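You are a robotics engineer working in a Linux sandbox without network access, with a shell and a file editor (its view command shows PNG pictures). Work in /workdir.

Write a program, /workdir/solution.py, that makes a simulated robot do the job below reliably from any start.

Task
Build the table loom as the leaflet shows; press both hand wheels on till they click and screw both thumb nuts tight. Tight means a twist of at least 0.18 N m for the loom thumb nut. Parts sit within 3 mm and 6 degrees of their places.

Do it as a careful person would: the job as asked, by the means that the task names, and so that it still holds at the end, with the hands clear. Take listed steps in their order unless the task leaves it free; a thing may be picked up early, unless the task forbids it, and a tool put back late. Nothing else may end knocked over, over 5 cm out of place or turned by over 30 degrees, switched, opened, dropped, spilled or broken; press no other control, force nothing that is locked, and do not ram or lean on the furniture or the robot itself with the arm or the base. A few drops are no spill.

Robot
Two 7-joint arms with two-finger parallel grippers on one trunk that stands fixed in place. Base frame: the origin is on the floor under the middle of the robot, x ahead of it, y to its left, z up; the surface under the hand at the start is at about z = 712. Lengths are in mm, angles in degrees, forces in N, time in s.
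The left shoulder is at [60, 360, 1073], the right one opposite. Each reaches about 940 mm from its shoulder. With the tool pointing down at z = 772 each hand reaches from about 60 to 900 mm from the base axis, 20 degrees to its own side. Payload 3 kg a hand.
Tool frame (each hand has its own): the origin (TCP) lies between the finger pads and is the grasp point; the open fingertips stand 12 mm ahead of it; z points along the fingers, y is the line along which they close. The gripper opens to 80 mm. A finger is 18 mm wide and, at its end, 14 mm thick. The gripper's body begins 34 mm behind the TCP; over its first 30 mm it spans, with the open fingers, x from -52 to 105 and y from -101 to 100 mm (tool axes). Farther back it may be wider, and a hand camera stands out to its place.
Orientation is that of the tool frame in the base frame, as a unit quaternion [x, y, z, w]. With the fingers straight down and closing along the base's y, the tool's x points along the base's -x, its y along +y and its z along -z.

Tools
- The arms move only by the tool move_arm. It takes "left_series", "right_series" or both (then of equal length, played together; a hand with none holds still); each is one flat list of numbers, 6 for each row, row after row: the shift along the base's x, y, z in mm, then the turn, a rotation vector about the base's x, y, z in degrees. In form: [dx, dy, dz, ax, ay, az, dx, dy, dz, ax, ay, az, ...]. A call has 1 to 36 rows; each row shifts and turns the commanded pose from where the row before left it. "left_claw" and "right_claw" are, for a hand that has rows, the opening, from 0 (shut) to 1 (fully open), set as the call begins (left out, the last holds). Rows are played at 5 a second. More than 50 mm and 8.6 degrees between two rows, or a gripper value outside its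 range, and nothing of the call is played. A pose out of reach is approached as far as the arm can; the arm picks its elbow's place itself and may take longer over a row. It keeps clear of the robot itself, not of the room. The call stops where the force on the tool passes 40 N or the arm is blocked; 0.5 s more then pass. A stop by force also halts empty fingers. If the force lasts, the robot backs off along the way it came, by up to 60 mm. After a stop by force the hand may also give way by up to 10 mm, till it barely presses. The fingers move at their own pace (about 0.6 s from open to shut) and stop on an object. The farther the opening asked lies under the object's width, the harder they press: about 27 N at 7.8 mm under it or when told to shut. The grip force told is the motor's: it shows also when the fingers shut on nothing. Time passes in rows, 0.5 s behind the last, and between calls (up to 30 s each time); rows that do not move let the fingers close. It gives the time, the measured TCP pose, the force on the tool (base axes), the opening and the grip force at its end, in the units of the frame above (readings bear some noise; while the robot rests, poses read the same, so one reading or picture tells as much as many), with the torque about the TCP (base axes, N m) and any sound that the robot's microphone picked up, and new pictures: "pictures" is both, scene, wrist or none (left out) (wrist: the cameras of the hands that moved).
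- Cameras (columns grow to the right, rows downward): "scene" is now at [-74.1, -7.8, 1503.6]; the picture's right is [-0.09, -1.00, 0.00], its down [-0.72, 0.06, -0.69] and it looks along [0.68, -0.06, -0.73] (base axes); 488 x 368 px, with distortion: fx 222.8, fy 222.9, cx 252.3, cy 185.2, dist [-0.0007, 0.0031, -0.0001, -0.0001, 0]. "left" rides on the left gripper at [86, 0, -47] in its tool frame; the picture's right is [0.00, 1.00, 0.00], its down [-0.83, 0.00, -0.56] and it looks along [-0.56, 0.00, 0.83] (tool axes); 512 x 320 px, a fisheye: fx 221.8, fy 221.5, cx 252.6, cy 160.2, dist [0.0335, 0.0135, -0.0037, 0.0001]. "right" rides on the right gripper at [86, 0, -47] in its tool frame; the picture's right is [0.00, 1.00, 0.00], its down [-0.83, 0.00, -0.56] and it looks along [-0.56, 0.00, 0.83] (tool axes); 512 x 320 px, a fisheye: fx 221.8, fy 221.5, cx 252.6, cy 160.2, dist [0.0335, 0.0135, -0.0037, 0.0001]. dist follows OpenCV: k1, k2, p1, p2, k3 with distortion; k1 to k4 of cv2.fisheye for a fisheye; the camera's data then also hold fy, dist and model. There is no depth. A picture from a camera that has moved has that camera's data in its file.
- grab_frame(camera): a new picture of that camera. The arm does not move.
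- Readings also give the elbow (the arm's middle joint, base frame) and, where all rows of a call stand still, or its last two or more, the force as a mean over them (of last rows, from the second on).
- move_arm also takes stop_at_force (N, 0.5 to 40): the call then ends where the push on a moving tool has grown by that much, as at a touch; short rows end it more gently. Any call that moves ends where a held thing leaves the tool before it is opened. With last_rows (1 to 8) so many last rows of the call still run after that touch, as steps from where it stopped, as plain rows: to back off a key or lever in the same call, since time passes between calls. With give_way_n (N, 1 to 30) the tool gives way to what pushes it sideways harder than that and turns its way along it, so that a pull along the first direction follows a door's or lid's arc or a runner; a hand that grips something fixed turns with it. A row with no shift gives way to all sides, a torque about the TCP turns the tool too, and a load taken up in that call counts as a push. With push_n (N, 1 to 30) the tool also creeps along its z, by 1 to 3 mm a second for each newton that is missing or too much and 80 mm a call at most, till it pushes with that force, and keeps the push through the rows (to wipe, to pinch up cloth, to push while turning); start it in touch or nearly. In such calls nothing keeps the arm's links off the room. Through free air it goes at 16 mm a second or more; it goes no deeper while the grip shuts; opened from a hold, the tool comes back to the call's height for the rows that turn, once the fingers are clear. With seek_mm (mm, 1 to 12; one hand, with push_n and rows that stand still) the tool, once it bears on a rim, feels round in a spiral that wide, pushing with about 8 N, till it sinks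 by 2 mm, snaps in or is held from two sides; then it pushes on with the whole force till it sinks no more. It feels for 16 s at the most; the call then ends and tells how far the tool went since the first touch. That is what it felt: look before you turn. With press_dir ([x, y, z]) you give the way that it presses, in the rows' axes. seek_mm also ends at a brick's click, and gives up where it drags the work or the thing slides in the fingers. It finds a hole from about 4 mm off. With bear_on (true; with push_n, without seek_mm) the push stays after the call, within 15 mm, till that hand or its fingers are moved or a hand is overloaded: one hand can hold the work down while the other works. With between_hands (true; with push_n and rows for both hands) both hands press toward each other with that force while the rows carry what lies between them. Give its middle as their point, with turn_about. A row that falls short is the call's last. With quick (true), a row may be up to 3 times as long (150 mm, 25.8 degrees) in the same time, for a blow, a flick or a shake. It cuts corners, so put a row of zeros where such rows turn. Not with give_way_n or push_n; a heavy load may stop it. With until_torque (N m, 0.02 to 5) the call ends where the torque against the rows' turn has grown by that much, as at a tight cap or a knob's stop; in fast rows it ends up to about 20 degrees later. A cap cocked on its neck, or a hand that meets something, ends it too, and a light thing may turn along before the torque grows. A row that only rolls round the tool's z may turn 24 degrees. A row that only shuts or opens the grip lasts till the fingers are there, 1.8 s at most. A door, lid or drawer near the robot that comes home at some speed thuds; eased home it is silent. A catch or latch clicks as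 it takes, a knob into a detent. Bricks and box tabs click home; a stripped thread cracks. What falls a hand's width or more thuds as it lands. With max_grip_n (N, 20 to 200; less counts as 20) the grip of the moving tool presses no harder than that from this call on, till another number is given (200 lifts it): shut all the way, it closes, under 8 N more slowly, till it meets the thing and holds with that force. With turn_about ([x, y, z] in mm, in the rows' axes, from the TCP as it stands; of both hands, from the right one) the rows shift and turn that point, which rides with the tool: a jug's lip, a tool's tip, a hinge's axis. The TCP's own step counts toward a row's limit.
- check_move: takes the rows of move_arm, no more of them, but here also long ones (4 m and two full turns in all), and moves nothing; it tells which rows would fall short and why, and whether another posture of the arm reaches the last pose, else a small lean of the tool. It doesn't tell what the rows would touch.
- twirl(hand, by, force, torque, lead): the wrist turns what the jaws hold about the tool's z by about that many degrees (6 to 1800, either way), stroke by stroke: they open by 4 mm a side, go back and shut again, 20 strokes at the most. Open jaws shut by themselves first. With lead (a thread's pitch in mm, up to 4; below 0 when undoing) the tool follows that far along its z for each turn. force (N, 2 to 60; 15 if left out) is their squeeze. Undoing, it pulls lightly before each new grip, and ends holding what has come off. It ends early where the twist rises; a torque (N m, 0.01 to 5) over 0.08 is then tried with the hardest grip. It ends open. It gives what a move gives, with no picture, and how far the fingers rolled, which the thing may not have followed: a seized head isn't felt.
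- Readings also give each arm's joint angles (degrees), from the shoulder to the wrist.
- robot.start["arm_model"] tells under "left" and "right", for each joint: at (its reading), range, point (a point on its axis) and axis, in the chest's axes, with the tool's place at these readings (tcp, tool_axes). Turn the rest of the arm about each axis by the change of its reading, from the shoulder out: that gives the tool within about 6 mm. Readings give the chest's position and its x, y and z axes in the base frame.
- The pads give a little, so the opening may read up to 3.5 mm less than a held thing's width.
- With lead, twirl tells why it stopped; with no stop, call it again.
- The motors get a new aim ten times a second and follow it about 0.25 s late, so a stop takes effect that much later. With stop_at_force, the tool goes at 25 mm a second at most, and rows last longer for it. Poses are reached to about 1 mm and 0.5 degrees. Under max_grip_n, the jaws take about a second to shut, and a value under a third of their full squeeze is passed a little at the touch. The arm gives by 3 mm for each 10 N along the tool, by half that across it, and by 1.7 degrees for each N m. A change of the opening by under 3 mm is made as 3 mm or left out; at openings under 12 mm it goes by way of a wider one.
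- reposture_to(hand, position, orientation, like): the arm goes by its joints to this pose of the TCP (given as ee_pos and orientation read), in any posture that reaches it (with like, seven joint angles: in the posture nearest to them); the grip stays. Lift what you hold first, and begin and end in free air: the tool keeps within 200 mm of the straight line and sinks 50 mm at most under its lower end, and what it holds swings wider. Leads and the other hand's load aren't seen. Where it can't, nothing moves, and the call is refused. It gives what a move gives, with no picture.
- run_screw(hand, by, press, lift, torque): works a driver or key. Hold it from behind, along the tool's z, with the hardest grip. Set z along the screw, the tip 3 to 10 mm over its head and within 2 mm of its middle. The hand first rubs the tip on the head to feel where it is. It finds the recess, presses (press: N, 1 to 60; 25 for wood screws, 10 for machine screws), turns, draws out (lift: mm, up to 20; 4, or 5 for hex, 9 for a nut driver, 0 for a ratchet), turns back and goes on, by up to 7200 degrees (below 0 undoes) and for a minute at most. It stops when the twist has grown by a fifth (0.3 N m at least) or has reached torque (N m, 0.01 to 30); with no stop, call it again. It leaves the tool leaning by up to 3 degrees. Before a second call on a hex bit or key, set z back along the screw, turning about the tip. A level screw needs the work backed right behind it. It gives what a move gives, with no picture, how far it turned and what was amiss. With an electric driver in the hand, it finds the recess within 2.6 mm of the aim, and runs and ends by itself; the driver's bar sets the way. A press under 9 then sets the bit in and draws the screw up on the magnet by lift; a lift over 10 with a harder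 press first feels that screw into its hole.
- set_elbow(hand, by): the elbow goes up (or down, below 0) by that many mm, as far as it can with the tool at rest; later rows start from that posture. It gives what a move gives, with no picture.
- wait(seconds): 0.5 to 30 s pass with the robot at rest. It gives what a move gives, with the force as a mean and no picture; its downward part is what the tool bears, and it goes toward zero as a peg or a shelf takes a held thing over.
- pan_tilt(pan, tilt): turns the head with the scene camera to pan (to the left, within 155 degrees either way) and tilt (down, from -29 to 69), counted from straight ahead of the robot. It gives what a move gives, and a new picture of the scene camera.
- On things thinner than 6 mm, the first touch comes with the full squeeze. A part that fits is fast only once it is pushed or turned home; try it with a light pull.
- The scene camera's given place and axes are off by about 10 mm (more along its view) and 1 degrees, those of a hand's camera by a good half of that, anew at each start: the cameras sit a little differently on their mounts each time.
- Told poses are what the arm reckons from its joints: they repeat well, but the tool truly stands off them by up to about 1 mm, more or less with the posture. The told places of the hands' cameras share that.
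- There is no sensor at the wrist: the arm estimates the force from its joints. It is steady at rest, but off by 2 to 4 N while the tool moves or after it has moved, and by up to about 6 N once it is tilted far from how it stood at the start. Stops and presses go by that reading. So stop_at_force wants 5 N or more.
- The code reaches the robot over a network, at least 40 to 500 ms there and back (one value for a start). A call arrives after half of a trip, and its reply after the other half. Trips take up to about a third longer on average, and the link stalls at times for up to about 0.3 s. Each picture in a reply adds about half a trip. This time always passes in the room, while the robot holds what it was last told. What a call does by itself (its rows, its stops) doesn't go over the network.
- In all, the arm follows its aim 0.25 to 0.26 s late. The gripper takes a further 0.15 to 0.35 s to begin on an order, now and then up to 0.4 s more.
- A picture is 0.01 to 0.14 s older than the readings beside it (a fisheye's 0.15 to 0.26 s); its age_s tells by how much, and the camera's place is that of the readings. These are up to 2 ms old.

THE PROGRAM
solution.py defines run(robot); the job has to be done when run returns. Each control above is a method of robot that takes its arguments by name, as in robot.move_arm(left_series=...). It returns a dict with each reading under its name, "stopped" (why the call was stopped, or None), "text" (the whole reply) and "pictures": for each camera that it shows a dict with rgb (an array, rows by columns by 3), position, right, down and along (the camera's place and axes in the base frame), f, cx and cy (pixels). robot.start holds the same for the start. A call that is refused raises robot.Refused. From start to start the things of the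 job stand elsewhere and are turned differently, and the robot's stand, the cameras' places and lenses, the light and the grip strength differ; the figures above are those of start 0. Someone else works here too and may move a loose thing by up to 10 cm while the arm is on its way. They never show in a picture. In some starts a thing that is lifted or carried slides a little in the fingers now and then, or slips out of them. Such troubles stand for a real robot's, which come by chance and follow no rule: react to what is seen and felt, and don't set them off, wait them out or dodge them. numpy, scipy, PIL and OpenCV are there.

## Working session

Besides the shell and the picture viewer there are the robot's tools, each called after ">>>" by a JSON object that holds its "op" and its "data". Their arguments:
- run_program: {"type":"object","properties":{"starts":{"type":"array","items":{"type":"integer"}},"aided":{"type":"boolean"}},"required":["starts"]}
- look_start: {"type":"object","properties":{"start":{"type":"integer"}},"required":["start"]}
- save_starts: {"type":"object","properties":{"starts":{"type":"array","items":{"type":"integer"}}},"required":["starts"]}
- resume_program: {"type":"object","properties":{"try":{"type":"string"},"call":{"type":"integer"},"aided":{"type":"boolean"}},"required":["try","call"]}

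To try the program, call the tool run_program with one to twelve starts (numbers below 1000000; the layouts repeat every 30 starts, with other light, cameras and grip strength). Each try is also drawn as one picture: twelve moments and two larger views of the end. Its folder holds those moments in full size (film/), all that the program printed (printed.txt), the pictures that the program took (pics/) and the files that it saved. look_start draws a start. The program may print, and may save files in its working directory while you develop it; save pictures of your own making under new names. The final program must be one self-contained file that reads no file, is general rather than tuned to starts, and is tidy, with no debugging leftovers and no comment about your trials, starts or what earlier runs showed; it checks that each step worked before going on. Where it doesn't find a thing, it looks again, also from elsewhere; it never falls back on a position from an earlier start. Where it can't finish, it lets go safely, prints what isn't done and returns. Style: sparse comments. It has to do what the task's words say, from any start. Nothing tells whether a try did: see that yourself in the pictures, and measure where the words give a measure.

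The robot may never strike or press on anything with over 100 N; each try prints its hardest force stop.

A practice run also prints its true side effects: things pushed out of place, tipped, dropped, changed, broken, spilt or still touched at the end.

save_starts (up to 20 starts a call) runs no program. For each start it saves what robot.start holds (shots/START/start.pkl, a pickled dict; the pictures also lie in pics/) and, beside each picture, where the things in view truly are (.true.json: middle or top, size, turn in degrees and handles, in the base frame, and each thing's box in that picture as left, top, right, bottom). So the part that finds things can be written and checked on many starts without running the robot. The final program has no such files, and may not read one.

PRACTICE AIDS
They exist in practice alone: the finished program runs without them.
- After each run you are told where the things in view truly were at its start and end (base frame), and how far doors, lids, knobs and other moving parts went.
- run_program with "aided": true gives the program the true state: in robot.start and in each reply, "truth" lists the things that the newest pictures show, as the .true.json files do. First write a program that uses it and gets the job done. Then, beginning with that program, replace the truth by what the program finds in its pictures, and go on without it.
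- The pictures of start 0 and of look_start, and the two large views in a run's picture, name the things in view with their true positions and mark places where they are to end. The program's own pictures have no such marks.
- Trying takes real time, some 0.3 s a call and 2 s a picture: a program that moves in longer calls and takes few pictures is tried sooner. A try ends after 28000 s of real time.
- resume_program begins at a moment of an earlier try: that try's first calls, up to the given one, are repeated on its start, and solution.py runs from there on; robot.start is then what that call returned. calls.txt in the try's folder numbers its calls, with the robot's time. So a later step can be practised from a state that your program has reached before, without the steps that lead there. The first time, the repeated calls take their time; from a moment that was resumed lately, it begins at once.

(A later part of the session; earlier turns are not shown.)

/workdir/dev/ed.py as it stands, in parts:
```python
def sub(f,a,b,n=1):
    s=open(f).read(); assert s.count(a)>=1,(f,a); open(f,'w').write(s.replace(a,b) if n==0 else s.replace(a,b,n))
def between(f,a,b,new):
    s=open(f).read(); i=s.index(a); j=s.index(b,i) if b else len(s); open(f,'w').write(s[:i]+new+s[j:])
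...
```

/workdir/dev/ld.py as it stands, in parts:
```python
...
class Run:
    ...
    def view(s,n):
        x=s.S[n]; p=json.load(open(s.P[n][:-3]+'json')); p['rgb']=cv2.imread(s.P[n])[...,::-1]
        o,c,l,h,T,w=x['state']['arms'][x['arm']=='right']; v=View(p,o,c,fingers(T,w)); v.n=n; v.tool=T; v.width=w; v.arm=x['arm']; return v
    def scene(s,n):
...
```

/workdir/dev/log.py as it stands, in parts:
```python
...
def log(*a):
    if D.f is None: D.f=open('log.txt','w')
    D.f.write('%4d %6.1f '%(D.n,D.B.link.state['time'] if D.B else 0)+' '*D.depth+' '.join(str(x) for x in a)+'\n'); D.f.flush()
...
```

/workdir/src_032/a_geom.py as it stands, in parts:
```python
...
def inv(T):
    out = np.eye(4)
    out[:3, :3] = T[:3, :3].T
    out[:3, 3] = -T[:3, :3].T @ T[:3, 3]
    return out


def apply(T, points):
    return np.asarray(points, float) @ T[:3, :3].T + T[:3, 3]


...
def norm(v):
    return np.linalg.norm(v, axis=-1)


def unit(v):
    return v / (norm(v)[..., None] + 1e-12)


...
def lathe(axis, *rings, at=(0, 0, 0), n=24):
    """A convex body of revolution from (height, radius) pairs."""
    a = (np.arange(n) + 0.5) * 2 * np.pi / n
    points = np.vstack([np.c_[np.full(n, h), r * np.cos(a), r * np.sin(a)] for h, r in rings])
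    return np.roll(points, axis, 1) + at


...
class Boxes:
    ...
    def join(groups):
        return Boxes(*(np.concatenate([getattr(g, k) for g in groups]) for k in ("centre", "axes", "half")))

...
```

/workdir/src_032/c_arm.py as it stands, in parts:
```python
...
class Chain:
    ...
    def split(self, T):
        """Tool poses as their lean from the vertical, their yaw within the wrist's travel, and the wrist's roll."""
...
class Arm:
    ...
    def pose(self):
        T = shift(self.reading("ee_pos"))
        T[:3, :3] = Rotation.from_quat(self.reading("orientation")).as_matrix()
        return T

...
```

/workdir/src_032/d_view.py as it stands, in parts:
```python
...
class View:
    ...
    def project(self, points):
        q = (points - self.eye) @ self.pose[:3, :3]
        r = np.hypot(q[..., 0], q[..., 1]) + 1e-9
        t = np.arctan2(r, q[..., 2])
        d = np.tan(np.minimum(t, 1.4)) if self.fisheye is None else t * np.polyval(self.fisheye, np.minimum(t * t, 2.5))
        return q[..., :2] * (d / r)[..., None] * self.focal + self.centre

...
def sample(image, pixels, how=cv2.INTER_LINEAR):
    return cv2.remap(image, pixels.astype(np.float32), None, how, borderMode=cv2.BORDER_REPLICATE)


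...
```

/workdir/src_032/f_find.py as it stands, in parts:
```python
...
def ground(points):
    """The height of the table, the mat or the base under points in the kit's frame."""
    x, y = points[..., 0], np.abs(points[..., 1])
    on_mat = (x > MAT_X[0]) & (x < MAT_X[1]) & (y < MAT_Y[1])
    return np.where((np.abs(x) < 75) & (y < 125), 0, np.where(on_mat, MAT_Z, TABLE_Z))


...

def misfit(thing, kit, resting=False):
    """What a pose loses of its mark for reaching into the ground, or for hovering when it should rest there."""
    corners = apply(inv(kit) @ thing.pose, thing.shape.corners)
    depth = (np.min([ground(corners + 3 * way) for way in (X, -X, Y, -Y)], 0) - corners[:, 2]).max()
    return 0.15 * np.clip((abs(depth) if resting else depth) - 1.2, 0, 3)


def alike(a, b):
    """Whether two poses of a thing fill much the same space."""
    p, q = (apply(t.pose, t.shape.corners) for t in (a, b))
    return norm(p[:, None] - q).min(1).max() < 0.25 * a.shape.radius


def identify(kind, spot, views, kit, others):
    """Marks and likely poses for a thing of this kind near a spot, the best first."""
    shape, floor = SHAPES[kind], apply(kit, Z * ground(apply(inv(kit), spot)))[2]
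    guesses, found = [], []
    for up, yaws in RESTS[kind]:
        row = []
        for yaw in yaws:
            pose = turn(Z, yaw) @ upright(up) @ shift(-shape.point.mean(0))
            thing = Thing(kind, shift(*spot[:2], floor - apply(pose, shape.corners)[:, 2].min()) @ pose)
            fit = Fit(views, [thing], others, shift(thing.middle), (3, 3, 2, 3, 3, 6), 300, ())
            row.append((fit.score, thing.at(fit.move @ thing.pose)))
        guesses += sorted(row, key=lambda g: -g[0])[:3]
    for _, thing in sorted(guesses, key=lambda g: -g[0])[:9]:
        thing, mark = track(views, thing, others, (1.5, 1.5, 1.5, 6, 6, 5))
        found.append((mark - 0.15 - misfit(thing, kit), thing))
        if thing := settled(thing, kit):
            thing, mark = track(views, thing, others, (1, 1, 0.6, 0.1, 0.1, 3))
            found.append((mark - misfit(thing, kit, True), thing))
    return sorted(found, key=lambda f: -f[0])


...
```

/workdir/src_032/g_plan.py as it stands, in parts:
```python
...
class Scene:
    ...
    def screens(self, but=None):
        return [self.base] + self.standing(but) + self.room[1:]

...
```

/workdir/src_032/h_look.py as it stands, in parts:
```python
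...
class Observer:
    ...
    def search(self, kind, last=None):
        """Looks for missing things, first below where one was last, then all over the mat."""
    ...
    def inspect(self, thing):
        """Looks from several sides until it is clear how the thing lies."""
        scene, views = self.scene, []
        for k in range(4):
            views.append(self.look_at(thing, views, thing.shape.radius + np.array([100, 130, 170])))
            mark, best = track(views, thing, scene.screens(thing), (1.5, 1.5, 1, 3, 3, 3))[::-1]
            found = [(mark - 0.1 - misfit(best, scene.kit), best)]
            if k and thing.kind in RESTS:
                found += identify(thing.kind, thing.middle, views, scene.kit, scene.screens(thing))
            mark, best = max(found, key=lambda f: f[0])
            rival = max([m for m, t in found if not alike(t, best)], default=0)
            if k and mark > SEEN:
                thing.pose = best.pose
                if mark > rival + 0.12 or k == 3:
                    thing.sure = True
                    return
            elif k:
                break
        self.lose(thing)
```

```bash
cd /workdir && sed -n 1,85p src/d_view.py && cat dev/ld.py && cat dev/t14.py | head -50
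```

```text
# ---------------------------------------------------------------- pictures

# Each colour: its tints, how far they stray, and its least and most brightness, with the mat as the standard.
MAT_TINTS = np.array([0.37, -0.02, 4.0])
PALETTE = {
    "green": (0.36, -0.05, 0.10, 0.10, 0, 9),
    "wood": (-0.26, -0.37, 0.11, 0.12, 0, 9),
    "dark": (0.0, -0.01, 0.09, 0.08, 0, 4.5),
    "white": (-0.02, -0.04, 0.09, 0.08, 4.5, 9),
    "cream": (-0.06, -0.17, 0.06, 0.06, 4.3, 9),
    "blue": (0.5, 0.5, 0.18, 0.14, 0, 9),
    "yellow": (-0.21, -1.45, 0.10, 0.25, 0, 9),
    "brass": (-0.23, -0.88, 0.11, 0.18, 0, 9),
    "red": (-0.95, -0.16, 0.2, 0.12, 0, 9),
    "purple": (-0.55, 0.5, 0.22, 0.2, 0, 9),
    "maroon": (-0.4, -0.06, 0.15, 0.08, 0, 4.3),
}
COLOURS = {"mat": ("green",), "key": ("dark",), "nut": ("brass", "yellow"), "wheel": ("red",),
           "blue heddle": ("blue",), "yellow heddle": ("brass", "yellow"), "beam": ("cream", "wood"),
           "shuttle": ("wood", "purple", "cream"), "bar": ("wood", "maroon")}


class View:
    """A picture with its camera. `offset` corrects the camera's told place on its mount, `cast` its colours."""

    def __init__(self, picture, offset=np.eye(4), cast=np.zeros(3), fingers=()):
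        self.image, self.cast, self.masks = np.array(picture["rgb"], np.float32), cast, {}
        self.told = shift(picture["position"])
        self.told[:3, :3] = Rotation.from_matrix(np.array([picture[k] for k in ("right", "down", "along")]).T).as_matrix()
        self.pose = self.told @ offset
        self.focal = np.array([picture["f"], picture.get("fy", picture["f"])])
        self.centre = np.array([picture["cx"], picture["cy"]]) - 0.5
        self.fisheye = np.r_[picture["dist"][::-1], 1] if "fisheye" in str(picture.get("model")) else None
        self.fingers = list(fingers)

    @property
    def eye(self):
        return self.pose[:3, 3]

    def project(self, points):
        q = (points - self.eye) @ self.pose[:3, :3]
        r = np.hypot(q[..., 0], q[..., 1]) + 1e-9
        t = np.arctan2(r, q[..., 2])
        d = np.tan(np.minimum(t, 1.4)) if self.fisheye is None else t * np.polyval(self.fisheye, np.minimum(t * t, 2.5))
        return q[..., :2] * (d / r)[..., None] * self.focal + self.centre

    def frames(self, pixels, rim=3):
        inside = ((pixels > rim) & (pixels < np.array(self.image.shape[1::-1]) - 1 - rim)).all(-1)
        return inside if self.fisheye is None else inside & (norm(pixels - self.centre) < 250 - rim)

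    def mask(self, *colours):
        """For each pixel, how likely it is of one of these colours."""
        if colours not in self.masks:
            u, v, w = np.moveaxis(tints(self.image) - self.cast.astype(np.float32), 2, 0)
            odds = {name: (1 + ((u - u0) / du) ** 2 / 6 + ((v - v0) / dv) ** 2 / 6
                           + 8 * (w - np.clip(w, low, high)) ** 2) ** -5 / (du * dv) ** 0.5
                    for name, (u0, v0, du, dv, low, high) in PALETTE.items()}
            self.masks[colours] = sum(odds[name] for name in colours) / sum(odds.values())
        return self.masks[colours]

    def depths(self, things):
        """For each pixel roughly how far away the nearest of the things is."""
        depth = np.full(self.image.shape[:2], FAR, np.float32)
        pieces = [apply(t.pose, p) for t in things for p in t.shape.skins]
        for distance, piece in sorted(((norm(p - self.eye).min(), p) for p in pieces), key=lambda a: -a[0]):
            piece = piece[(piece - self.eye) @ self.pose[:3, 2] > 0]
            if len(piece) > 2:
                outline = cv2.convexHull((8 * self.project(piece)).astype(np.int32))
                cv2.fillConvexPoly(depth, outline, distance, shift=3)
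        return depth

    def sees(self, points, things):
        """The pixels of a lattice of points, and which of the points are in plain sight."""
        pixels = self.project(points)
        front = sample(cv2.erode(self.depths(things + self.fingers), np.ones((5, 5))), pixels, cv2.INTER_NEAREST)
        return pixels, self.frames(pixels) & (norm(points - self.eye) < front)


FAR = 1e4


def sample(image, pixels, how=cv2.INTER_LINEAR):
    return cv2.remap(image, pixels.astype(np.float32), None, how, borderMode=cv2.BORDER_REPLICATE)

import os,glob,pickle,time,sys; os.chdir('/workdir')
for f in sorted(glob.glob('src/*.py'))+['dev/am.py']: exec(compile(open(f).read(),f,'exec'))
np.set_printoptions(precision=2,suppress=True,linewidth=170)
def save(n,im): cv2.imwrite(n,np.ascontiguousarray(im[...,::-1]))
def tile(ims,cols):
    w=max(i.shape[1] for i in ims);h=max(i.shape[0] for i in ims); r=(len(ims)+cols-1)//cols
    o=np.zeros((h*r,w*cols,3),np.uint8)
    for k,i in enumerate(ims): o[(k//cols)*h:(k//cols)*h+i.shape[0],(k%cols)*w:(k%cols)*w+i.shape[1]]=i
    return o
def spose(s):
    st=s['state']; n=s['cam']; T=shift(st[n+'_ee_pos']); T[:3,:3]=Rotation.from_quat(st[n+'_orientation']).as_matrix(); return T
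def mkview(s,offset=np.eye(4),cast=np.zeros(3)): return View(s,offset,cast,fingers(spose(s),s['state'][s['cam']+'_width']))
def draw(v,things,others=(),sc=2,gamma=.75,most=4000):
    im=cv2.resize((255*(v.image/255.)**gamma).astype(np.uint8),None,fx=sc,fy=sc,interpolation=cv2.INTER_CUBIC)
    if things:
        e=Edges(v,things,others,most)
        for u,r in zip((e.pixel+.5)*sc,e.rim):
            if sc>2: cv2.circle(im,(int(u[0]),int(u[1])),1,(0,255,0) if r else (255,0,255),-1)
            else: im[int(u[1]),int(u[0])]=(0,255,0) if r else (255,0,255)
    return im
def crop(v,things,others=(),sc=4,r=45,c=None):
    im=draw(v,things,others,sc); u=(v.project(things[0].middle if c is None else c)+.5)*sc
    return cv2.getRectSubPix(im,(2*r*sc,2*r*sc),(round(float(u[0]))-.5,round(float(u[1]))-.5))[::-1,::-1]
I=np.eye(4)
def kitthings(K): return [t.at(K@t.pose) for t in [Thing('mat',I,MAT),Thing('base',I,BASE)]+[Thing('holder',I,h) for h in HOLDERS]+[Thing(k,T) for k,T in NESTS]]
def survey14(n):
    d=f'runs/014_start{n}'; cal=pickle.load(open('dev/cal14.pkl','rb')); S=pickle.load(open(d+'/shots.pkl','rb')); V=[]
    for h in('left','right'):
        v=[mkview(s,cal[d,h][0]) for s in S if s['cam']==h]; c=colour_cast(v)
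        for x in v: x.cast=c
        V+=v
    tr=list({(t['name'],tuple(t['centre'])):t for s in S[1:] for t in s['truth']}.values())
    return V,stepped(cal[d,'left'][1],step(cal[d,'left'][1],cal[d,'right'][1])/2),tr
N14=(0,1,2,3,4,5,9,13,15,18,20,25)
class FakeRobot:
    def __init__(s,n): s.start=pickle.load(open(f'shots/{n}/start.pkl','rb'))
def mkarms(n=0):
    L=Link(FakeRobot(n)); return [Arm(L,'left'),Arm(L,'right')]
def desc(m,th,sc):
    if not m: return 'NONE'
    A=th.pose@m.reach; B=sc.kit@m.goal@m.hold; c=m.arm.chain
    return '%s c%.1f w%d o%d pick(l%d y%d m%d) put(l%d y%d m%d) hold%s %s'%(m.arm.name[0],m.cost,m.width,m.opening,leaning(A),c.split(A)[1],c.solve([A])[1][0],leaning(B),c.split(B)[1],c.solve([B])[1][0],m.hold[:3,3].round(),m.seat or ('stage',m.goal[:3,3].round().tolist(),round(angle(m.goal[:3,2],Z))))
import json
class Run:
    def __init__(s,d):
        s.d='runs/'+d; s.S={x['n']:x for x in pickle.load(open(s.d+'/snaps.pkl','rb'))[0]}; s.start=int(d.split('start')[1])
        P=sorted(glob.glob(s.d+'/pics/*.png'),key=lambda f:int(os.path.basename(f).split('_')[0])); P=[p for p in P if 'scene' not in p and not os.path.basename(p).startswith('000')]
        s.P=dict(zip(sorted(s.S),P[len(P)-len(s.S):]))
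    def view(s,n):
        x=s.S[n]; p=json.load(open(s.P[n][:-3]+'json')); p['rgb']=cv2.imread(s.P[n])[...,::-1]
        o,c,l,h,T,w=x['state']['arms'][x['arm']=='right']; v=View(p,o,c,fingers(T,w)); v.n=n; v.tool=T; v.width=w; v.arm=x['arm']; return v
    def scene(s,n):
        S=s.S[n]['state']; sc=Scene(S['kit'],mkarms(s.start%30)); sc.parts=[]
        for k,p,su,h in S['parts']: t=Thing(k,p); t.sure=su; t.handled=h; sc.parts.append(t)
        sc.room=[Thing(k,p,Shape(pc,500 if k=='table' else 50)) for k,p,pc in S['room']]
        for x,(i,d,p) in zip(sc.seats,S['seats']): x.part=None if i is None else sc.parts[i]; x.done=d; x.pose=p
        for a,(o,c,l,h,T,w) in zip(sc.arms,S['arms']):
            a.offset=o; a.cast=c; a.load=None if l is None else sc.parts[l]; a.hold=h; a.aim=T
            if a.load: a.load.pose=T@inv(h)
        sc.arm=sc.arms[s.S[n]['arm']=='right']; return sc
def truekit(n): return shift(715,-110-{4:100,13:100,21:100,23:50}.get(n%30,0),732)
def survey20(d):
    R=Run(d); N=sorted(R.S); n1=N[16]; S=R.S[n1]['state']; V=[]
    for n in N[:16]:
        x=R.S[n]; p=json.load(open(R.P[n][:-3]+'json')); p['rgb']=cv2.imread(R.P[n])[...,::-1]
        k=x['arm']=='right'; o,c=S['arms'][k][:2]; T,w=x['state']['arms'][k][4:]; v=View(p,o,c,fingers(T,w)); v.n=n; V.append(v)
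    return V,S['kit'],R
exec(open('/workdir/dev/ld.py').read())
# planner on true poses of all layouts
import json
V,K0,tr=survey14(0); B0=bystanders(V,K0,kitthings(K0)[2:])
for n in [int(a) for a in sys.argv[1:]] or range(30):
    tr=list({(t['name'],tuple(t['centre'])):t for f in glob.glob(f'shots/{n}/pics/*.true.json') for t in json.load(open(f))['things']}.values())
    K=shift(715,-110-{4:100,13:100,21:100,23:50}.get(n,0),732); sc=Scene(K,mkarms(n))
    if n in N14: V,K1,_=survey14(n); sc.room+=bystanders(V,K1,sc.standing())
    else: sc.room+=[b.at(shift(18*(i==0),0,0)@K@inv(K0)@b.pose) for i,b in enumerate(B0)]
    L=[]
    for t in tr:
        k=[k for k in('key','nut','shuttle') if k in t['name']]
        if not k: continue
        P=shift(t['centre'])@turn(Z,t['yaw'])
        if t['tilt']>80: P=P@(turn(X,90) if t['foot_top_z'][1]-t['foot_top_z'][0]<20 else turn(X,90)@turn(Z,90))
        elif t['tilt']>30 and k[0]=='key': P=P@turn(Y,t['tilt'])
        elif t['tilt']>5:
            c=apply(inv(K),t['centre']); d=[-X,X,-Y][int(np.argmin(np.abs([c[0]+205,c[0]-105,c[1]+380])))]; P=shift(t['centre'])@turn(np.cross(Z,d),t['tilt'])@turn(Z,t['yaw'])
        L.append(Thing(k[0],P))
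    sc.parts+=L; t0=time.time()
    def do(th,S,tag):
        for k in range(3):
            m=sc.plan(th,S or [s for s in sc.seats if s.kind==th.kind],not S)
            if not m or m.cost>(5.8 if m.seat else 7) or tag and th.middle[0]>800: print(n,tag,th.kind,th.middle.round(),round(angle(th.pose[:3,2],Z)),desc(m,th,sc))
            if not m:
                print("  pick",sc.pickups(th)[0].min(),"sweep",clearance(th.shape.boxes,[shift(0,0,8)@th.pose],sc.obstacles(th),None,RISE),round(heading(th.pose[:3,0])),[(t.kind,apply(inv(K),t.middle).round().tolist(),th.boxes.gaps(t.boxes).min().round(1)) for t in sc.screens(th) if th.boxes.gaps(t.boxes).min()<25]); return
            th.pose=K@m.goal; th.handled=True
            if m.seat or not S: return m.seat
    for th in L:
        s=[s for s in sc.seats if s.kind==th.kind][0]; c=apply(inv(K),th.middle)
        if c[0]>-150 and abs(c[1])<230:
            a,b=sc.pickups(th)[0].min(),sc.pickups(th,s)[0].min()
            if a>5 and c[0]>0:
                H=[h for h in sc.parts if 'heddle' in h.kind]
                for h in H: h.pose=h.pose@shift(-55,0,0)
                a2=sc.pickups(th)[0].min(); print(n,'slide',a,a2)
                if a2<a-1:
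                    a=a2; blk=[t for t in L if t.boxes.gaps(Boxes.join([h.boxes for h in H])).min()<6]
                    for h in H: h.pose=h.pose@shift(55,0,0)
                    for t in blk: do(t,[],'clear')
                    for h in H: h.pose=h.pose@shift(-55,0,0)
                else:
                    for h in H: h.pose=h.pose@shift(55,0,0)
            if b>a+1.5: do(th,[],'early')
    for s in sc.seats[:15]+sc.seats[16:]:
      while not s.part:
        free=[x for x in sc.seats if x.kind==s.kind and not x.part]
        th=max([t for t in sc.parts if t.kind==s.kind and t not in [x.part for x in sc.seats]],key=lambda t:t.middle[1])
        r=do(th,free if s.kind=='key' else [s],'') or s
        r.part=th; th.pose=K@r.pose
```

```bash
cd /workdir && cat > tmp/e.py <<'E'
exec(open('dev/ed.py').read())
between(F,'def misfit(','def alike(','''def wrong_face(view, wheel):
    """Whether the view shows a hole where the wheel's blank face should be, or the other way round."""
    facing = unit(apply(inv(wheel.pose), view.eye))[0]
    hub, rim = (np.median(sample(view.image, view.project(apply(wheel.pose, lathe(0, (8 * np.sign(facing), r)))[None]))[..., 0])
                for r in (2, 12))
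    return abs(facing) > 0.3 and (hub < 0.75 * rim) != (facing > 0)


def misfit(thing, views, kit, resting=False):
    """What a pose loses of its mark for reaching into the ground, hovering instead of resting or showing a wrong face."""
    corners = apply(inv(kit) @ thing.pose, thing.shape.corners)
    depth = (np.min([ground(corners + 3 * way) for way in (X, -X, Y, -Y)], 0) - corners[:, 2]).max()
    faces = sum(wrong_face(view, thing) for view in views if thing.kind == "wheel")
    return 0.15 * np.clip((abs(depth) if resting else depth) - 1.2, 0, 3) + 0.5 * faces


''')
sub(F,'''    return norm(p[:, None] - q).min(1).max() < 0.25 * a.shape.radius''','''    reversed_wheel = a.kind == "wheel" and a.pose[:3, 0] @ b.pose[:3, 0] < 0
    return norm(p[:, None] - q).min(1).max() < 0.25 * a.shape.radius and not reversed_wheel''')
sub(F,'misfit(thing, kit), thing','misfit(thing, views, kit), thing')
sub(F,'misfit(thing, kit, True)','misfit(thing, views, kit, True)')
sub(H,'misfit(best, scene.kit)','misfit(best, views, scene.kit)')
E
cat dev/ed.py; python3 tmp/e.py; grep -n "def facing" src/*.py
cat > tmp/t.py <<'E'
exec(open('/workdir/dev/ld.py').read())
for d,sets in (('032_start150',[(378,380),(426,428),(453,455),(535,537),(582,584),(361,363),(409,411)]),):
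  R=Run(d)
  for ns in sets:
    V=[R.view(n) for n in ns]; sc=R.scene(ns[-1]); tr=[t for t in R.S[ns[-1]]['truth'] if 'wheel' in t['name']][0]
    th=min([t for t in sc.parts if t.kind=='wheel'],key=lambda t:norm(t.middle-tr['centre']))
    f=identify('wheel',np.array(tr['centre'])+(1,-1,0),V,sc.kit,sc.screens(th))
    print(ns,tr['tilt'],tr['yaw'],'best %.2f'%f[0][0],f[0][1].pose[:3,0],f[0][1].middle-tr['centre'],'rival %.2f'%max([m for m,t in f if not alike(t,f[0][1])],default=0))
    for v in V:
        w=f[0][1]; s=unit(apply(inv(w.pose), v.eye))[0]
        print('   ',round(s,2),[np.median(sample(v.image, v.project(apply(w.pose, lathe(0, (8 * np.sign(s), r)))[None]))[..., 0]) for r in (2,12)])
E
export OMP_NUM_THREADS=1 OPENBLAS_NUM_THREADS=1; python3 tmp/t.py
```

```text
def sub(f,a,b,n=1):
    s=open(f).read(); assert s.count(a)>=1,(f,a); open(f,'w').write(s.replace(a,b) if n==0 else s.replace(a,b,n))
def between(f,a,b,new):
    s=open(f).read(); i=s.index(a); j=s.index(b,i) if b else len(s); open(f,'w').write(s[:i]+new+s[j:])
A,B,C,D,E,F,G,H,I=sorted(__import__('glob').glob('/workdir/src/*.py'))[:9]; LOG='/workdir/dev/log.py'
src/d_view.py:131:def facing(target, yaw, tilt, distance):
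(378, 380) 154 -165.0 best 1.28 [-0.4   0.01  0.92] [-0.94  0.38  2.39] rival 0.40
    0.76 [np.float32(35.183105), np.float32(161.9165)]
    0.89 [np.float32(31.14746), np.float32(179.09277)]
(426, 428) 83 -70.0 best 1.75 [-0.99 -0.05 -0.16] [-1.48  0.71  0.7 ] rival 1.35
    -0.1 [np.float32(91.802734), np.float32(85.25195)]
    0.67 [np.float32(44.68457), np.float32(120.802246)]
(453, 455) 83 -71.0 best 1.84 [-0.99 -0.04 -0.15] [-1.2  -0.07  1.  ] rival 1.37
    -0.11 [np.float32(82.7334), np.float32(77.47363)]
    0.67 [np.float32(42.81543), np.float32(121.01709)]
(535, 537) 180 66.0 best 1.84 [-0.01 -0.01  1.  ] [-0.96  0.45  2.39] rival 0.95
    0.86 [np.float32(28.206055), np.float32(125.46484)]
    0.63 [np.float32(37.686523), np.float32(124.13428)]
(582, 584) 180 36.0 best 1.80 [-0.01 -0.01  1.  ] [-0.89 -0.55  2.63] rival 0.90
    0.86 [np.float32(25.126465), np.float32(122.791016)]
    0.63 [np.float32(38.273926), np.float32(127.799805)]
(361, 363) 154 -165.0 best 0.94 [-0.07  0.02 -1.  ] [ 0.93 -0.54 -2.29] rival 0.92
    -0.88 [np.float32(106.22412), np.float32(190.7207)]
    -0.88 [np.float32(159.78174), np.float32(150.49512)]
(409, 411) 83 -70.0 best 1.87 [-0.99 -0.07 -0.12] [-2.29  1.03  0.71] rival 1.23
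    -0.61 [np.float32(56.351562), np.float32(56.699707)]
    -0.04 [np.float32(91.41504), np.float32(92.96289)]
```

```bash
cd /workdir && sed -i 's/\bfacing = unit(apply(inv(wheel/front = unit(apply(inv(wheel/; s/np.sign(facing)/np.sign(front)/; s/abs(facing) > 0.3 and (hub < 0.75 \* rim) != (facing > 0)/abs(front) > 0.3 and (hub < 0.75 * rim) != (front > 0)/' src/f_find.py && cat > dev/t35.py <<'E'
import glob,re,sys
for f in sorted(glob.glob('runs/%s*/log.txt'%sys.argv[1])):
    L=open(f).read().split('\n'); out=[]
    for i,l in enumerate(L):
        if 'screw ->' in l:
            t=[re.search(r' T (\S+) w (\S+)',x) for x in L[i-8:i] if 'move_arm' in x][-5:]
            out.append(l.split()[-1][0]+' '+' '.join('%s/%s'%(m[1],m[2]) for m in t)+' fall %.2f'%(float(t[-2][1])-float(t[-1][1])))
        if ' turned ' in l and out: out[-1]+=' @'+l.split()[-1]
    for o in out: print(f[-11:-8],o)
E
python3 dev/t35.py 032; grep -h watch runs/032*/log.txt | cut -c1-150 | head -20; grep -l crack runs/032*/log.txt
```

```text
153 T -0.02/34.6 0.1/23.7 0.29/23.7 0.39/24.6 0.14/34.6 fall 0.25 @2151
153 T 0.03/23.4 0.16/23.4 0.2/23.4 0.36/24.0 0.01/33.9 fall 0.35 @2163
154 T -0.03/23.6 0.0/23.6 0.09/23.6 0.32/23.6 -0.04/34.6 fall 0.36 @2145
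154 T 0.06/34.6 0.08/23.6 0.13/23.6 0.37/23.6 0.01/34.6 fall 0.36 @2136
157 T 0.21/34.3 0.15/23.5 0.07/23.5 0.41/23.5 -0.04/34.3 fall 0.45 @2151
157 T -0.06/34.3 0.1/23.8 0.18/23.8 0.24/24.5 -0.04/34.3 fall 0.28 @2163
160 T -0.17/23.5 0.16/23.5 -0.07/23.5 0.23/23.5 -0.2/34.5 fall 0.43 @2148
160 T -0.14/23.5 0.04/23.5 0.11/23.5 0.33/23.5 -0.08/34.5 fall 0.41 @2145
165 T -0.07/34.6 0.0/23.4 -0.05/23.4 0.27/23.4 -0.08/34.6 fall 0.35 @2136
165 T 0.16/23.4 0.13/23.4 0.2/23.4 0.26/24.4 -0.02/34.3 fall 0.28 @2160
169 T 0.03/34.5 0.11/23.7 0.3/23.7 0.28/24.4 -0.05/34.5 fall 0.33 @2151
169 T -0.06/23.5 0.12/23.5 0.12/23.5 0.28/23.5 -0.09/33.5 fall 0.37 @2145
170 T 0.06/33.5 0.15/33.5 0.17/24.2 0.43/25.1 0.13/33.8 fall 0.30 @2151
170 T -0.03/34.4 0.21/34.4 0.25/23.6 0.52/23.6 0.12/33.8 fall 0.40 @2139
171 T -0.01/34.4 0.06/34.4 0.12/23.8 0.43/23.8 0.05/33.6 fall 0.38 @2139
171 T 0.16/34.4 0.1/34.4 0.19/23.8 0.5/24.1 0.13/34.0 fall 0.37 @2160
172 T -0.03/33.5 -0.02/23.4 0.18/23.8 0.34/23.4 0.1/33.5 fall 0.24 @2136
172 T 0.03/33.5 0.07/23.8 0.12/23.8 0.3/23.8 0.02/33.5 fall 0.28 @2151
173 T 0.15/23.6 0.17/23.6 0.4/23.6 0.49/24.6 0.22/34.5 fall 0.27 @2163
173 T 0.13/33.4 0.05/23.6 0.22/23.6 0.6/23.6 0.23/33.6 fall 0.37 @2136
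174 T -0.08/34.4 -0.08/23.3 0.05/23.3 0.28/23.3 -0.07/34.4 fall 0.35 @2151
174 T 0.06/34.4 0.09/34.4 0.2/23.9 -0.01/24.8 -0.27/33.8 fall 0.26 @2157
 514 1044.4   watch claw w 33.6 F [1.2 -2.5 0.7] key[60, 99, 50] t0
 560 1172.8   watch claw w 34.6 F [0.6 -0.6 0.3] blue[-2, 16, 58] t0
 481  903.6   watch claw w 34.6 F [1.1 -0.4 -0.9] blue[-2, 16, 57] t0
 489  931.3   watch claw w 34.6 F [1.3 1.0 -1.7] yellow[-2, -17, 57] t0
 592 1181.6   watch claw w 34.6 F [1.5 0.2 -1.8] rod[0, 61, 41] t90
 680 1209.4   watch claw w 34.5 F [-1.4 -1.8 1.1] side[-61, -1, 57] t0 beam[-9, -100, 30] t90 key[-61, -100, 51] t0
 658 1323.7   watch claw w 34.4 F [1.8 1.0 0.0] rod[0, -62, 41] t90
 446  763.0   watch claw w 34.4 F [0.4 1.1 -0.1] key[60, 103, 54] t20
 458  802.6   watch claw w 34.4 F [1.8 0.6 -0.6] key[60, 99, 49] t0
 462  816.6   watch claw w 34.6 F [0.8 0.0 0.2] rod[-1, 61, 40] t90
 466  830.6   watch claw w 34.6 F [0.3 1.6 -0.2] blue[-1, 16, 57] t0
 470  844.9   watch claw w 34.4 F [-0.2 1.4 1.8] yellow[-1, -17, 57] t0
 484  876.2   watch claw w 33.4 F [0.4 0.5 -0.9] rod[-1, -61, 41] t90
 471  797.8   watch claw w 33.6 F [-0.8 0.1 -0.3] key[60, -103, 54] t21
 521  929.6   watch claw w 34.4 F [0.0 1.0 -1.5] blue[-1, 16, 57] t0 yellow[-1, -15, 57] t0
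```

```bash
cd /workdir && for s in 160 171 172 174; do N=14 W=150 ./S 032_start$s; done
```

```text
== 032_start160  735 1284.9 END cpu 75
182 gauge key v182 marks 1.75 1.70 1.75 [-0.6 0.5 -0.8 -0.2 -0.6 0] MOVED SLID TRUE err[-0.2 0.4 0.9] yaw 0.1/0 tilt 0.8/0
184 gauge key v184 marks 1.71 1.67 1.71 [-0.1 -0.4 0 0.1 0 0] MOVED SLID TRUE err[0.2 0.6 1.2] yaw 0.1/179 tilt 0.3/0
335 straighten
403 lower -> False miss[1.4 -0.7 13.8 0 0.1 0] !!
404 !! TROUBLE the blue heddle does not go in
408 gauge blue heddle v408 marks 2.06 2.04 2.06 [-0.2 -0.1 -0.4 0 0.1 0] MOVED SLID TRUE err[-0.2 0.9 0.8] yaw 179.8/90 tilt 0.5/0
410 gauge blue heddle v410 marks 1.99 1.97 1.98 [-0.1 -0.1 0 0.1 0 -0.1] MOVED SLID TRUE err[-0.6 0.8 1.0] yaw 0.3/90 tilt 0.3/0
415 straighten
693 shows_seated -> False !!
== 032_start171  666 1231.2 END cpu 71
297 straighten
509 !! TROUBLE the nut is not as last seen
625 !! TROUBLE the shuttle is not as last seen
631 !! TROUBLE lost the shuttle
631 search shuttle shuttle[-140.2 -99.7 -4.8]
== 032_start172  732 1517.0 END cpu 77
335 straighten
413 !! TROUBLE the right hand did not get through: out of reach
431 lower -> False miss[1.2 -0.6 13.5 -0.2 0 0] !!
432 !! TROUBLE the yellow heddle does not go in
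436 gauge yellow heddle v436 marks 1.81 1.84 1.91 [-0.1 0.1 -0.3 0 0 -0.2] MOVED SLID TRUE err[0.8 -0.7 1.8] yaw 0.1/90 tilt 0.3/0
438 gauge yellow heddle v438 marks 1.87 1.85 1.93 [-0.2 -0.4 -0.1 0.1 0 0] MOVED SLID TRUE err[0.7 -1.0 1.6] yaw 0.1/90 tilt 0.4/0
443 straighten
== 032_start174  716 1289.2 END cpu 79
291 shows_seated -> False !!
321 straighten
637 shows_seated -> False !!
641 shows_seated -> False !!
643 shows_seated -> False !!
643 !! TROUBLE the key does not sit right
663 !! TROUBLE the key does not go in
```

```bash
cd /workdir && grep "watch.*key" runs/032*/log.txt | cut -c10-150; grep -n "tighten\|review\|=====" runs/032_start174/log.txt | tail -12 | cut -c1-100; W=170 ./L 032_start174 630 716 "kit \|home_in" | head -70
```

```text
start153/log.txt: 514 1044.4   watch claw w 33.6 F [1.2 -2.5 0.7] key[60, 99, 50] t0
start160/log.txt: 680 1209.4   watch claw w 34.5 F [-1.4 -1.8 1.1] side[-61, -1, 57] t0 beam[-9, -100, 30] t90 key[-61, -100, 51] t0
start171/log.txt: 446  763.0   watch claw w 34.4 F [0.4 1.1 -0.1] key[60, 103, 54] t20
start171/log.txt: 458  802.6   watch claw w 34.4 F [1.8 0.6 -0.6] key[60, 99, 49] t0
start174/log.txt: 471  797.8   watch claw w 33.6 F [-0.8 0.1 -0.3] key[60, -103, 54] t21
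423: 390  654.2 ===== yellow heddle cpu 61
447: 414  695.2 ===== bar cpu 62
467: 432  722.6 ===== far nut cpu 63
496: 455  755.6 ===== far nut cpu 66
497: 455  755.6 tighten far nut
577: 529  942.0 ===== near nut cpu 67
606: 548  972.8 ===== near nut cpu 69
607: 548  972.8 tighten near nut
690: 628 1162.2  review
722: 647 1188.4 ===== far right key cpu 72
753: 673 1230.0 ===== far right key cpu 75
773: 690 1253.1 ===== shuttle cpu 77
631 track key (v631) mark 1.30 [0.1 -0.1 0 0 -0.3 0.3] TRUE err[-0.6 -0.3 1.8] yaw 90.2/90 tilt 0.3/0
631 track key (v631) mark 1.45 [-0.4 0.7 -1.1 1.7 -2.5 -0.7] TRUE err[-1.0 0.6 0.8] yaw 89.3/90 tilt 3.1/0
631 shows_seated -> True
631 wound right False [3.0, 75.0, 54.0, 51.0, -53.0, 75.0, -107.0] [27.0, 62.0, 1.0, 54.0, 1.0, 65.0, -123.0]
633 track key (v633) mark 1.21 [0.2 -0.1 -0.1 -0.3 -0.8 -0.1] TRUE err[-1.8 0.6 0.8] yaw 89.6/90 tilt 0.9/0
633 track key (v633) mark 1.19 [1.0 -0.6 -0.1 -2.6 -3.9 -0.3] TRUE err[-1.0 0.1 0.9] yaw 89.4/90 tilt 4.7/0
633 shows_seated -> True
633 wound right False [-14.0, 61.0, 60.0, 92.0, -56.0, 63.0, -89.0] [31.0, 39.0, 1.0, 96.0, 1.0, 46.0, -119.0]
637 track key (v637) mark 0.84 [-1.2 -1.0 -0.2 0.5 -0.2 0.5] TRUE err[-1.0 2.3 -3.8] yaw 90.4/90 tilt 0.7/22
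637 track key (v637) mark 1.07 [-2.9 -2.3 -2.3 0.4 3.6 2.3] TRUE err[-2.7 1.0 -5.9] yaw 92.2/90 tilt 3.6/22
637 shows_seated -> False !!
637 wound right False [-24.0, 64.0, 54.0, 79.0, -52.0, 64.0, -83.0] [13.0, 47.0, 1.0, 82.0, 1.0, 52.0, -108.0]
641 track key (v637,v641) mark 0.60 [-0.6 -1.7 -0.1 0.5 -0.4 0.4] TRUE err[-0.6 1.5 -3.3] yaw 90.3/90 tilt 0.7/22
641 track key (v637,v641) mark 0.97 [0.3 -4.4 2.8 8.7 -1.2 -0.2] TRUE err[0.4 -1.2 -0.5] yaw 89.8/90 tilt 8.8/22
641 shows_seated -> False !!
643 track key (v637,v641,v643) mark 0.64 [1.6 -0.6 1.8 0.9 0.6 -1.0] TRUE err[0.8 2.4 -1.8] yaw 88.8/90 tilt 1.1/22
643 track key (v637,v641,v643) mark 0.87 [0.6 -3.8 4.3 4.1 1.1 -3.9] TRUE err[-0.2 -0.7 0.6] yaw 85.9/90 tilt 4.3/22
643 shows_seated -> False !!
643 !! TROUBLE the key does not sit right
643 wound right False [-35.0, 63.0, 56.0, 91.0, -46.0, 39.0, -30.0] [-2.0, 44.0, 14.0, 93.0, 15.0, 31.0, -65.0]
647 track key (v647) mark 1.41 [0 -0.7 -0.4 -0.2 -0.2 -0.1] TRUE err[0.7 -0.2 1.1] yaw 89.7/90 tilt 0.3/0
647 track key (v647) mark 1.41 [0 -0.8 -0.4 -1.8 -0.1 -0.4] TRUE err[0.7 -0.3 1.1] yaw 89.4/90 tilt 1.7/0
647 shows_seated -> True
647 turned 2157
647 ===== far right key
647 carry key[60.6 -103.8 55.3] 
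647 inspect key[60.6 -103.8 55.3]
647 wound right False [-32.0, 48.0, 53.0, 107.0, -49.0, 49.0, -15.0] [15.0, 32.0, 1.0, 110.0, 1.0, 37.0, -45.0]
651 track key (v651) mark 1.16 [-0.5 -0.5 -0.8 1.9 -0.6 1.3] TRUE err[0.3 -1.5 0.1] yaw 87.4/90 tilt 6.1/22
651 wound right False [-18.0, 63.0, 48.0, 72.0, -46.0, 62.0, -27.0] [12.0, 51.0, 1.0, 75.0, 1.0, 53.0, -48.0]
655 track key (v651,v655) mark 1.04 [-0.3 -0.2 -1.2 1.2 -0.9 1.5] TRUE err[0.4 -1.4 -0.3] yaw 87.7/90 tilt 5.4/22
655 identify (v651,v655) key[62.2 -102.6 12.6] mark 0.73 rival 0.70 up [1.0 0 0]
655 inspect -> key[60.3 -104.0 54.1] up[-0.1 0 1.0]TRUE err[0.4 -1.4 -0.3] yaw 87.7/90 tilt 5.4/22
655 plan -> r c1.7 w18 o34 pick(l5 y87 m26) put(l0 y90 m25) hold[0 0 10.0] far right key
655 grasp key[60.3 -104.0 54.1] move
657 track key (v657) mark 1.47 [-0.3 0.9 0.2 0 -0.2 2.6] TRUE err[0.2 -0.3 0.2] yaw 90.2/90 tilt 5.4/22
659 . r [776.0 -214.6 798.4] F [0.5 1.3 0.5] w 34.6 
661 . r [776.2 -214.6 823.1] F [-0.5 1.0 -2.3] w 18.3 
661 put right [60.0 -100.0 51.0] [0 0 19.0]
661 wound right False [-26.0, 66.0, 54.0, 78.0, -50.0, 61.0, -58.0] [8.0, 50.0, 3.0, 81.0, 4.0, 49.0, -83.0]
663 gauge key v663 marks 0.89 0.91 1.31 [-0.4 0.5 -0.4 -0.1 -15.5 0.1] MOVED  TRUE err[-0.3 0.8 0.9] yaw 90.0/90 tilt 15.5/17
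663 !! TROUBLE the key does not go in
663 set_down right [-170.0 5.0 -1.0]
663 put right [-170.0 5.0 -1.0] [0 0 15.0] exact=False
663 wound right False [-23.0, 64.0, 52.0, 77.0, -52.0, 64.0, -55.0] [12.0, 49.0, 0, 80.0, 0, 51.0, -78.0]
667 gauge key v667 marks 0.73 1.63 1.41 [-2.2 -0.3 14.2 0.1 0.5 -0.1] MOVED  TRUE err[2.3 0.2 -1.4] yaw 0.5/1 tilt 0.7/1
669 gauge key v669 marks 1.71 1.67 1.71 [0.5 -0.1 -0.1 0 0.5 0]   TRUE err[1.7 -0.3 -0.7] yaw 179.8/0 tilt 0.6/2
671 . r [549.3 -104.9 754.6] F [0.4 1.3 -1.3] w 17.0 touch
671 lower -> True miss[-0.1 0.3 -1.7 0 -0.2 -0.1]
673 ===== far right key
673 carry key[-170.0 5.0 -1.0] 
673 plan -> r c1.2 w18 o34 pick(l0 y0 m48) put(l0 y90 m25) hold[0 0 10.0] far right key
673 grasp key[-170.0 5.0 -1.0] move
675 track key (v675) mark 1.71 [-0.8 0.5 -0.1 0 -0.3 0.7] TRUE err[-0.2 0.3 1.6] yaw 0.7/0 tilt 0.3/0
677 . r [544.9 -104.5 742.5] F [-0.7 0.7 -0.7] w 34.0 
679 . r [544.4 -105.0 767.5] F [-0.7 0.7 -2.2] w 17.6 
679 put right [60.0 -100.0 51.0] [0 0 19.0]
679 wound right False [-13.0, 41.0, 37.0, 123.0, -48.0, 32.0, 59.0] [28.0, 32.0, 0, 126.0, 0, 22.0, 27.0]
683 gauge key v683 marks 1.38 1.28 1.38 [-0.5 0.4 -0.2 -0.1 0.3 0]   TRUE err[0.1 1.1 1.9] yaw 90.0/90 tilt 0.3/0
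685 gauge key v685 marks 1.45 1.36 1.46 [0.6 0.2 0 0 0.1 0.1]   TRUE err[-0.1 0.3 1.6] yaw 89.8/90 tilt 0.2/0
687 . r [776.8 -209.9 794.1] F [0.2 1.5 -0.8] w 17.6 touch
687 lower -> True miss[0.2 -0.1 -0.4 0 0 0.3]
690 track key (v690) mark 1.65 [0.4 -0.3 -0.1 0 -0.2 0] TRUE err[0.7 0 1.8] yaw 90.0/90 tilt 0.2/0
690 track key (v690) mark 1.65 [0.5 -1.3 0.3 -1.5 -0.5 -0.1] TRUE err[0.8 -1.0 2.2] yaw 89.9/90 tilt 1.5/0
690 shows_seated -> True
690 ===== shuttle
690 carry shuttle[-140.5 -99.0 -6.2] (shuttle)
690 plan -> r c3.4 w22 o38 pick(l0 y0 m45) put(l0 y0 m33) hold[-12.0 0 12.0] shuttle
690 grasp shuttle[-140.5 -99.0 -6.2] move
690 wound right False [-22.0, 64.0, 50.0, 77.0, -50.0, 62.0, -56.0] [12.0, 50.0, 0, 80.0, 0, 50.0, -79.0]
```

```bash
cd /workdir && awk '$1>=455 && $1<=490' runs/032_start174/log.txt | cut -c1-170; awk '$1>=436 && $1<=460' runs/032_start171/log.txt | cut -c1-170
```

```text
 455  755.6  kit [717.0 -110.0 733.5] yaw 0.11 by [0.0 -0.2 -0.0]
 455  755.6   track nut (v455) mark 1.64 [0.2 -0.1 0.1 0.5 1.6 -0.0] TRUE err[246.1 352.9 134.1] yaw 90.1/154 tilt 1.7/0
 455  755.6   track nut (v455) mark 1.64 [-0.2 0.1 0.4 0.4 3.2 -0.4] TRUE err[245.8 353.1 134.4] yaw 89.6/154 tilt 3.2/0
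 455  755.6  shows_seated -> True
 455  755.6 ===== far nut cpu 66
 455  755.6 tighten far nut
 457  758.9  kit [716.9 -109.6 733.8] yaw -0.11 by [-0.1 0.3 0.3]
 457  758.9  track nut (v457) mark 1.61 [0.4 0.2 -0.1 -0.4 0.2 -0.0] 
 459  763.4  . move_arm r [776.9 -110.3 862.1] F [-0.3 0.9 0.5] T 0.14 w 38.2 
 459  763.4  screw right far nut [777.3 -109.7 862.3]
 460  764.2   . move_arm r [776.8 -110.3 862.4] F [-0.3 0.9 0.4] T 0.13 w 38.2 
 461  765.4   . move_arm r [776.8 -110.0 862.5] F [-0.1 1.8 0.4] T 0.03 w 24.4 
 462  770.5   . move_arm r [776.7 -109.6 861.8] F [-0.7 -0.2 -0.2] T 0.03 w 23.5 
 463  771.5   . move_arm r [776.7 -109.7 861.9] F [-0.7 -0.4 -0.3] T 0.05 w 33.6 
 464  776.5   . move_arm r [777.1 -111.0 862.5] F [-0.1 1.0 -0.8] T -0.21 w 33.6 
 465  778.2   . move_arm r [777.0 -109.9 862.5] F [-0.3 0.8 -0.8] T -0.14 w 23.5 
 466  784.0   . move_arm r [777.0 -110.1 862.1] F [-1.2 0.6 -0.4] T -0.17 w 23.5 
 467  785.2   . move_arm r [777.0 -110.1 862.1] F [-1.2 0.5 -0.3] T -0.13 w 33.6 
 468  790.3   . move_arm r [776.4 -110.2 862.2] F [0.1 0.3 -1.6] T -0.05 w 33.6 
 469  791.5   . move_arm r [776.6 -110.4 862.4] F [-0.1 0.8 -1.2] T 0.07 w 23.5 
 470  796.5   . move_arm r [776.5 -109.8 862.0] F [-0.5 0.4 -0.4] T -0.13 w 23.5 
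 471  797.8   watch claw w 33.6 F [-0.8 0.1 -0.3] key[60, -103, 54] t21
 471  797.8   . move_arm r [776.8 -110.7 862.0] F [-0.8 0.1 -0.3] T -0.1 w 33.6 
 472  802.8   . move_arm r [776.5 -109.9 861.9] F [-0.2 -0.1 -1.3] T -0.18 w 33.6 
 473  804.1   . move_arm r [776.7 -110.0 862.2] F [-0.1 -0.5 -1.1] T -0.14 w 23.5 
 474  810.3   . move_arm r [776.8 -110.1 861.8] F [0.2 0.5 -0.3] T 0.04 w 23.5 
 475  811.5   . move_arm r [776.8 -110.2 861.7] F [-0.1 0.3 -0.2] T -0.08 w 34.4 
 476  816.6   . move_arm r [776.8 -110.7 862.2] F [0.2 0.3 -1.3] T -0.03 w 34.4 
 477  817.8   . move_arm r [776.7 -110.5 862.2] F [0.3 1.1 -1.2] T -0.06 w 23.3 
 478  823.2   . move_arm r [776.2 -109.8 861.8] F [-0.5 2.4 -1.5] T 0.09 w 23.3 
 479  824.5   . move_arm r [776.8 -110.9 861.9] F [-0.8 0.4 -1.6] T 0.02 w 34.4 
 480  829.5   . move_arm r [776.7 -110.4 861.7] F [0.0 0.4 -0.1] T -0.04 w 34.4 
 481  830.8   . move_arm r [777.0 -110.5 862.1] F [0.2 1.3 -0.2] T -0.05 w 23.3 
 482  835.8   . move_arm r [776.9 -109.9 861.7] F [-0.7 3.2 -1.0] T 0.08 w 23.3 
 483  837.0   . move_arm r [776.7 -110.3 862.1] F [-0.2 0.6 -0.5] T 0.05 w 34.4 
 484  842.1   . move_arm r [777.2 -110.5 862.4] F [-0.1 0.4 -1.6] T 0.09 w 34.4 
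 485  843.3   . move_arm r [777.0 -110.5 862.3] F [0.1 1.0 -1.4] T 0.09 w 23.3 
 486  848.3   . move_arm r [776.4 -109.6 861.7] F [1.0 2.4 -1.7] T -0.24 w 23.3 
 487  849.3   . move_arm r [776.6 -110.6 862.1] F [1.0 0.2 -1.5] T -0.24 w 34.4 
 488  854.4   . move_arm r [776.8 -110.3 861.9] F [-0.8 1.1 -0.7] T 0.04 w 34.4 
 489  855.6   . move_arm r [776.7 -110.1 862.0] F [-0.6 1.6 -0.7] T 0.02 w 23.3 
 490  861.4   . move_arm r [776.8 -110.1 861.6] F [0.1 -0.1 -1.4] T 0.03 w 23.3 
 436  730.3   . move_arm r [778.3 -209.0 861.9] F [-0.1 -1.6 -0.4] T -0.04 w 23.6 
 437  735.3   . move_arm r [777.9 -209.0 861.3] F [0.3 1.9 -0.7] T 0.09 w 23.6 
 438  736.4   . move_arm r [778.4 -209.2 861.1] F [0.0 0.1 0.4] T 0.1 w 33.6 
 439  741.5   . move_arm r [778.2 -209.0 861.0] F [1.0 0.2 -0.4] T 0.14 w 33.6 
 440  742.7   . move_arm r [778.1 -209.2 861.1] F [-0.1 -0.2 0.3] T 0.16 w 23.6 
 441  748.5   . move_arm r [778.1 -209.0 861.9] F [1.9 0.6 -0.1] T -0.05 w 23.6 
 442  750.4   . move_arm r [778.4 -208.8 861.9] F [0.3 0.0 0.3] T 0.0 w 33.6 
 443  755.5   . move_arm r [778.2 -209.0 862.0] F [0.6 1.4 -1.1] T 0.02 w 33.6 
 444  756.7   . move_arm r [778.4 -209.4 862.0] F [0.8 1.0 -0.1] T 0.08 w 23.4 
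 445  761.8   . move_arm r [778.0 -208.6 861.4] F [-0.1 1.7 0.4] T 0.08 w 23.4 
 446  763.0   watch claw w 34.4 F [0.4 1.1 -0.1] key[60, 103, 54] t20
 446  763.0   . move_arm r [778.2 -209.1 861.6] F [0.4 1.1 -0.1] T 0.09 w 34.4 
 447  768.2   . move_arm r [777.8 -209.2 861.4] F [1.0 1.4 0.0] T 0.06 w 34.4 
 448  769.4   . move_arm r [778.3 -209.6 861.5] F [-0.2 1.0 -1.3] T 0.05 w 23.6 
 449  774.5   . move_arm r [777.8 -208.7 861.0] F [0.3 2.3 -0.1] T 0.07 w 23.4 
 450  775.7   . move_arm r [778.6 -209.2 861.4] F [-0.4 0.4 0.2] T 0.15 w 34.4 
 451  780.9   . move_arm r [777.9 -208.8 861.4] F [1.1 1.5 0.7] T 0.06 w 34.4 
 452  782.2   . move_arm r [777.9 -209.1 861.3] F [1.3 0.9 1.6] T 0.07 w 23.6 
 453  788.0   . move_arm r [778.2 -208.6 861.7] F [0.5 -0.2 0.2] T -0.02 w 23.6 
 454  790.0   . move_arm r [778.2 -208.6 861.7] F [-0.4 0.6 1.5] T 0.03 w 34.6 
 455  795.1   . move_arm r [778.0 -209.1 860.9] F [-0.3 1.5 -0.5] T 0.01 w 34.6 
 456  796.4   . move_arm r [777.9 -209.2 861.0] F [-0.2 1.1 0.0] T 0.01 w 23.4 
 457  801.4   . move_arm r [778.0 -209.0 861.2] F [0.9 1.6 0.5] T 0.11 w 23.4 
 458  802.6   watch claw w 34.4 F [1.8 0.6 -0.6] key[60, 99, 49] t0
 458  802.6   . move_arm r [778.2 -209.0 861.5] F [1.8 0.6 -0.6] T 0.03 w 34.4 
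 459  807.8   . move_arm r [777.8 -208.5 861.1] F [0.8 0.9 1.2] T 0.07 w 34.4 
 460  809.0   . move_arm r [777.8 -208.7 861.1] F [0.4 0.9 0.5] T 0.05 w 23.6 
```

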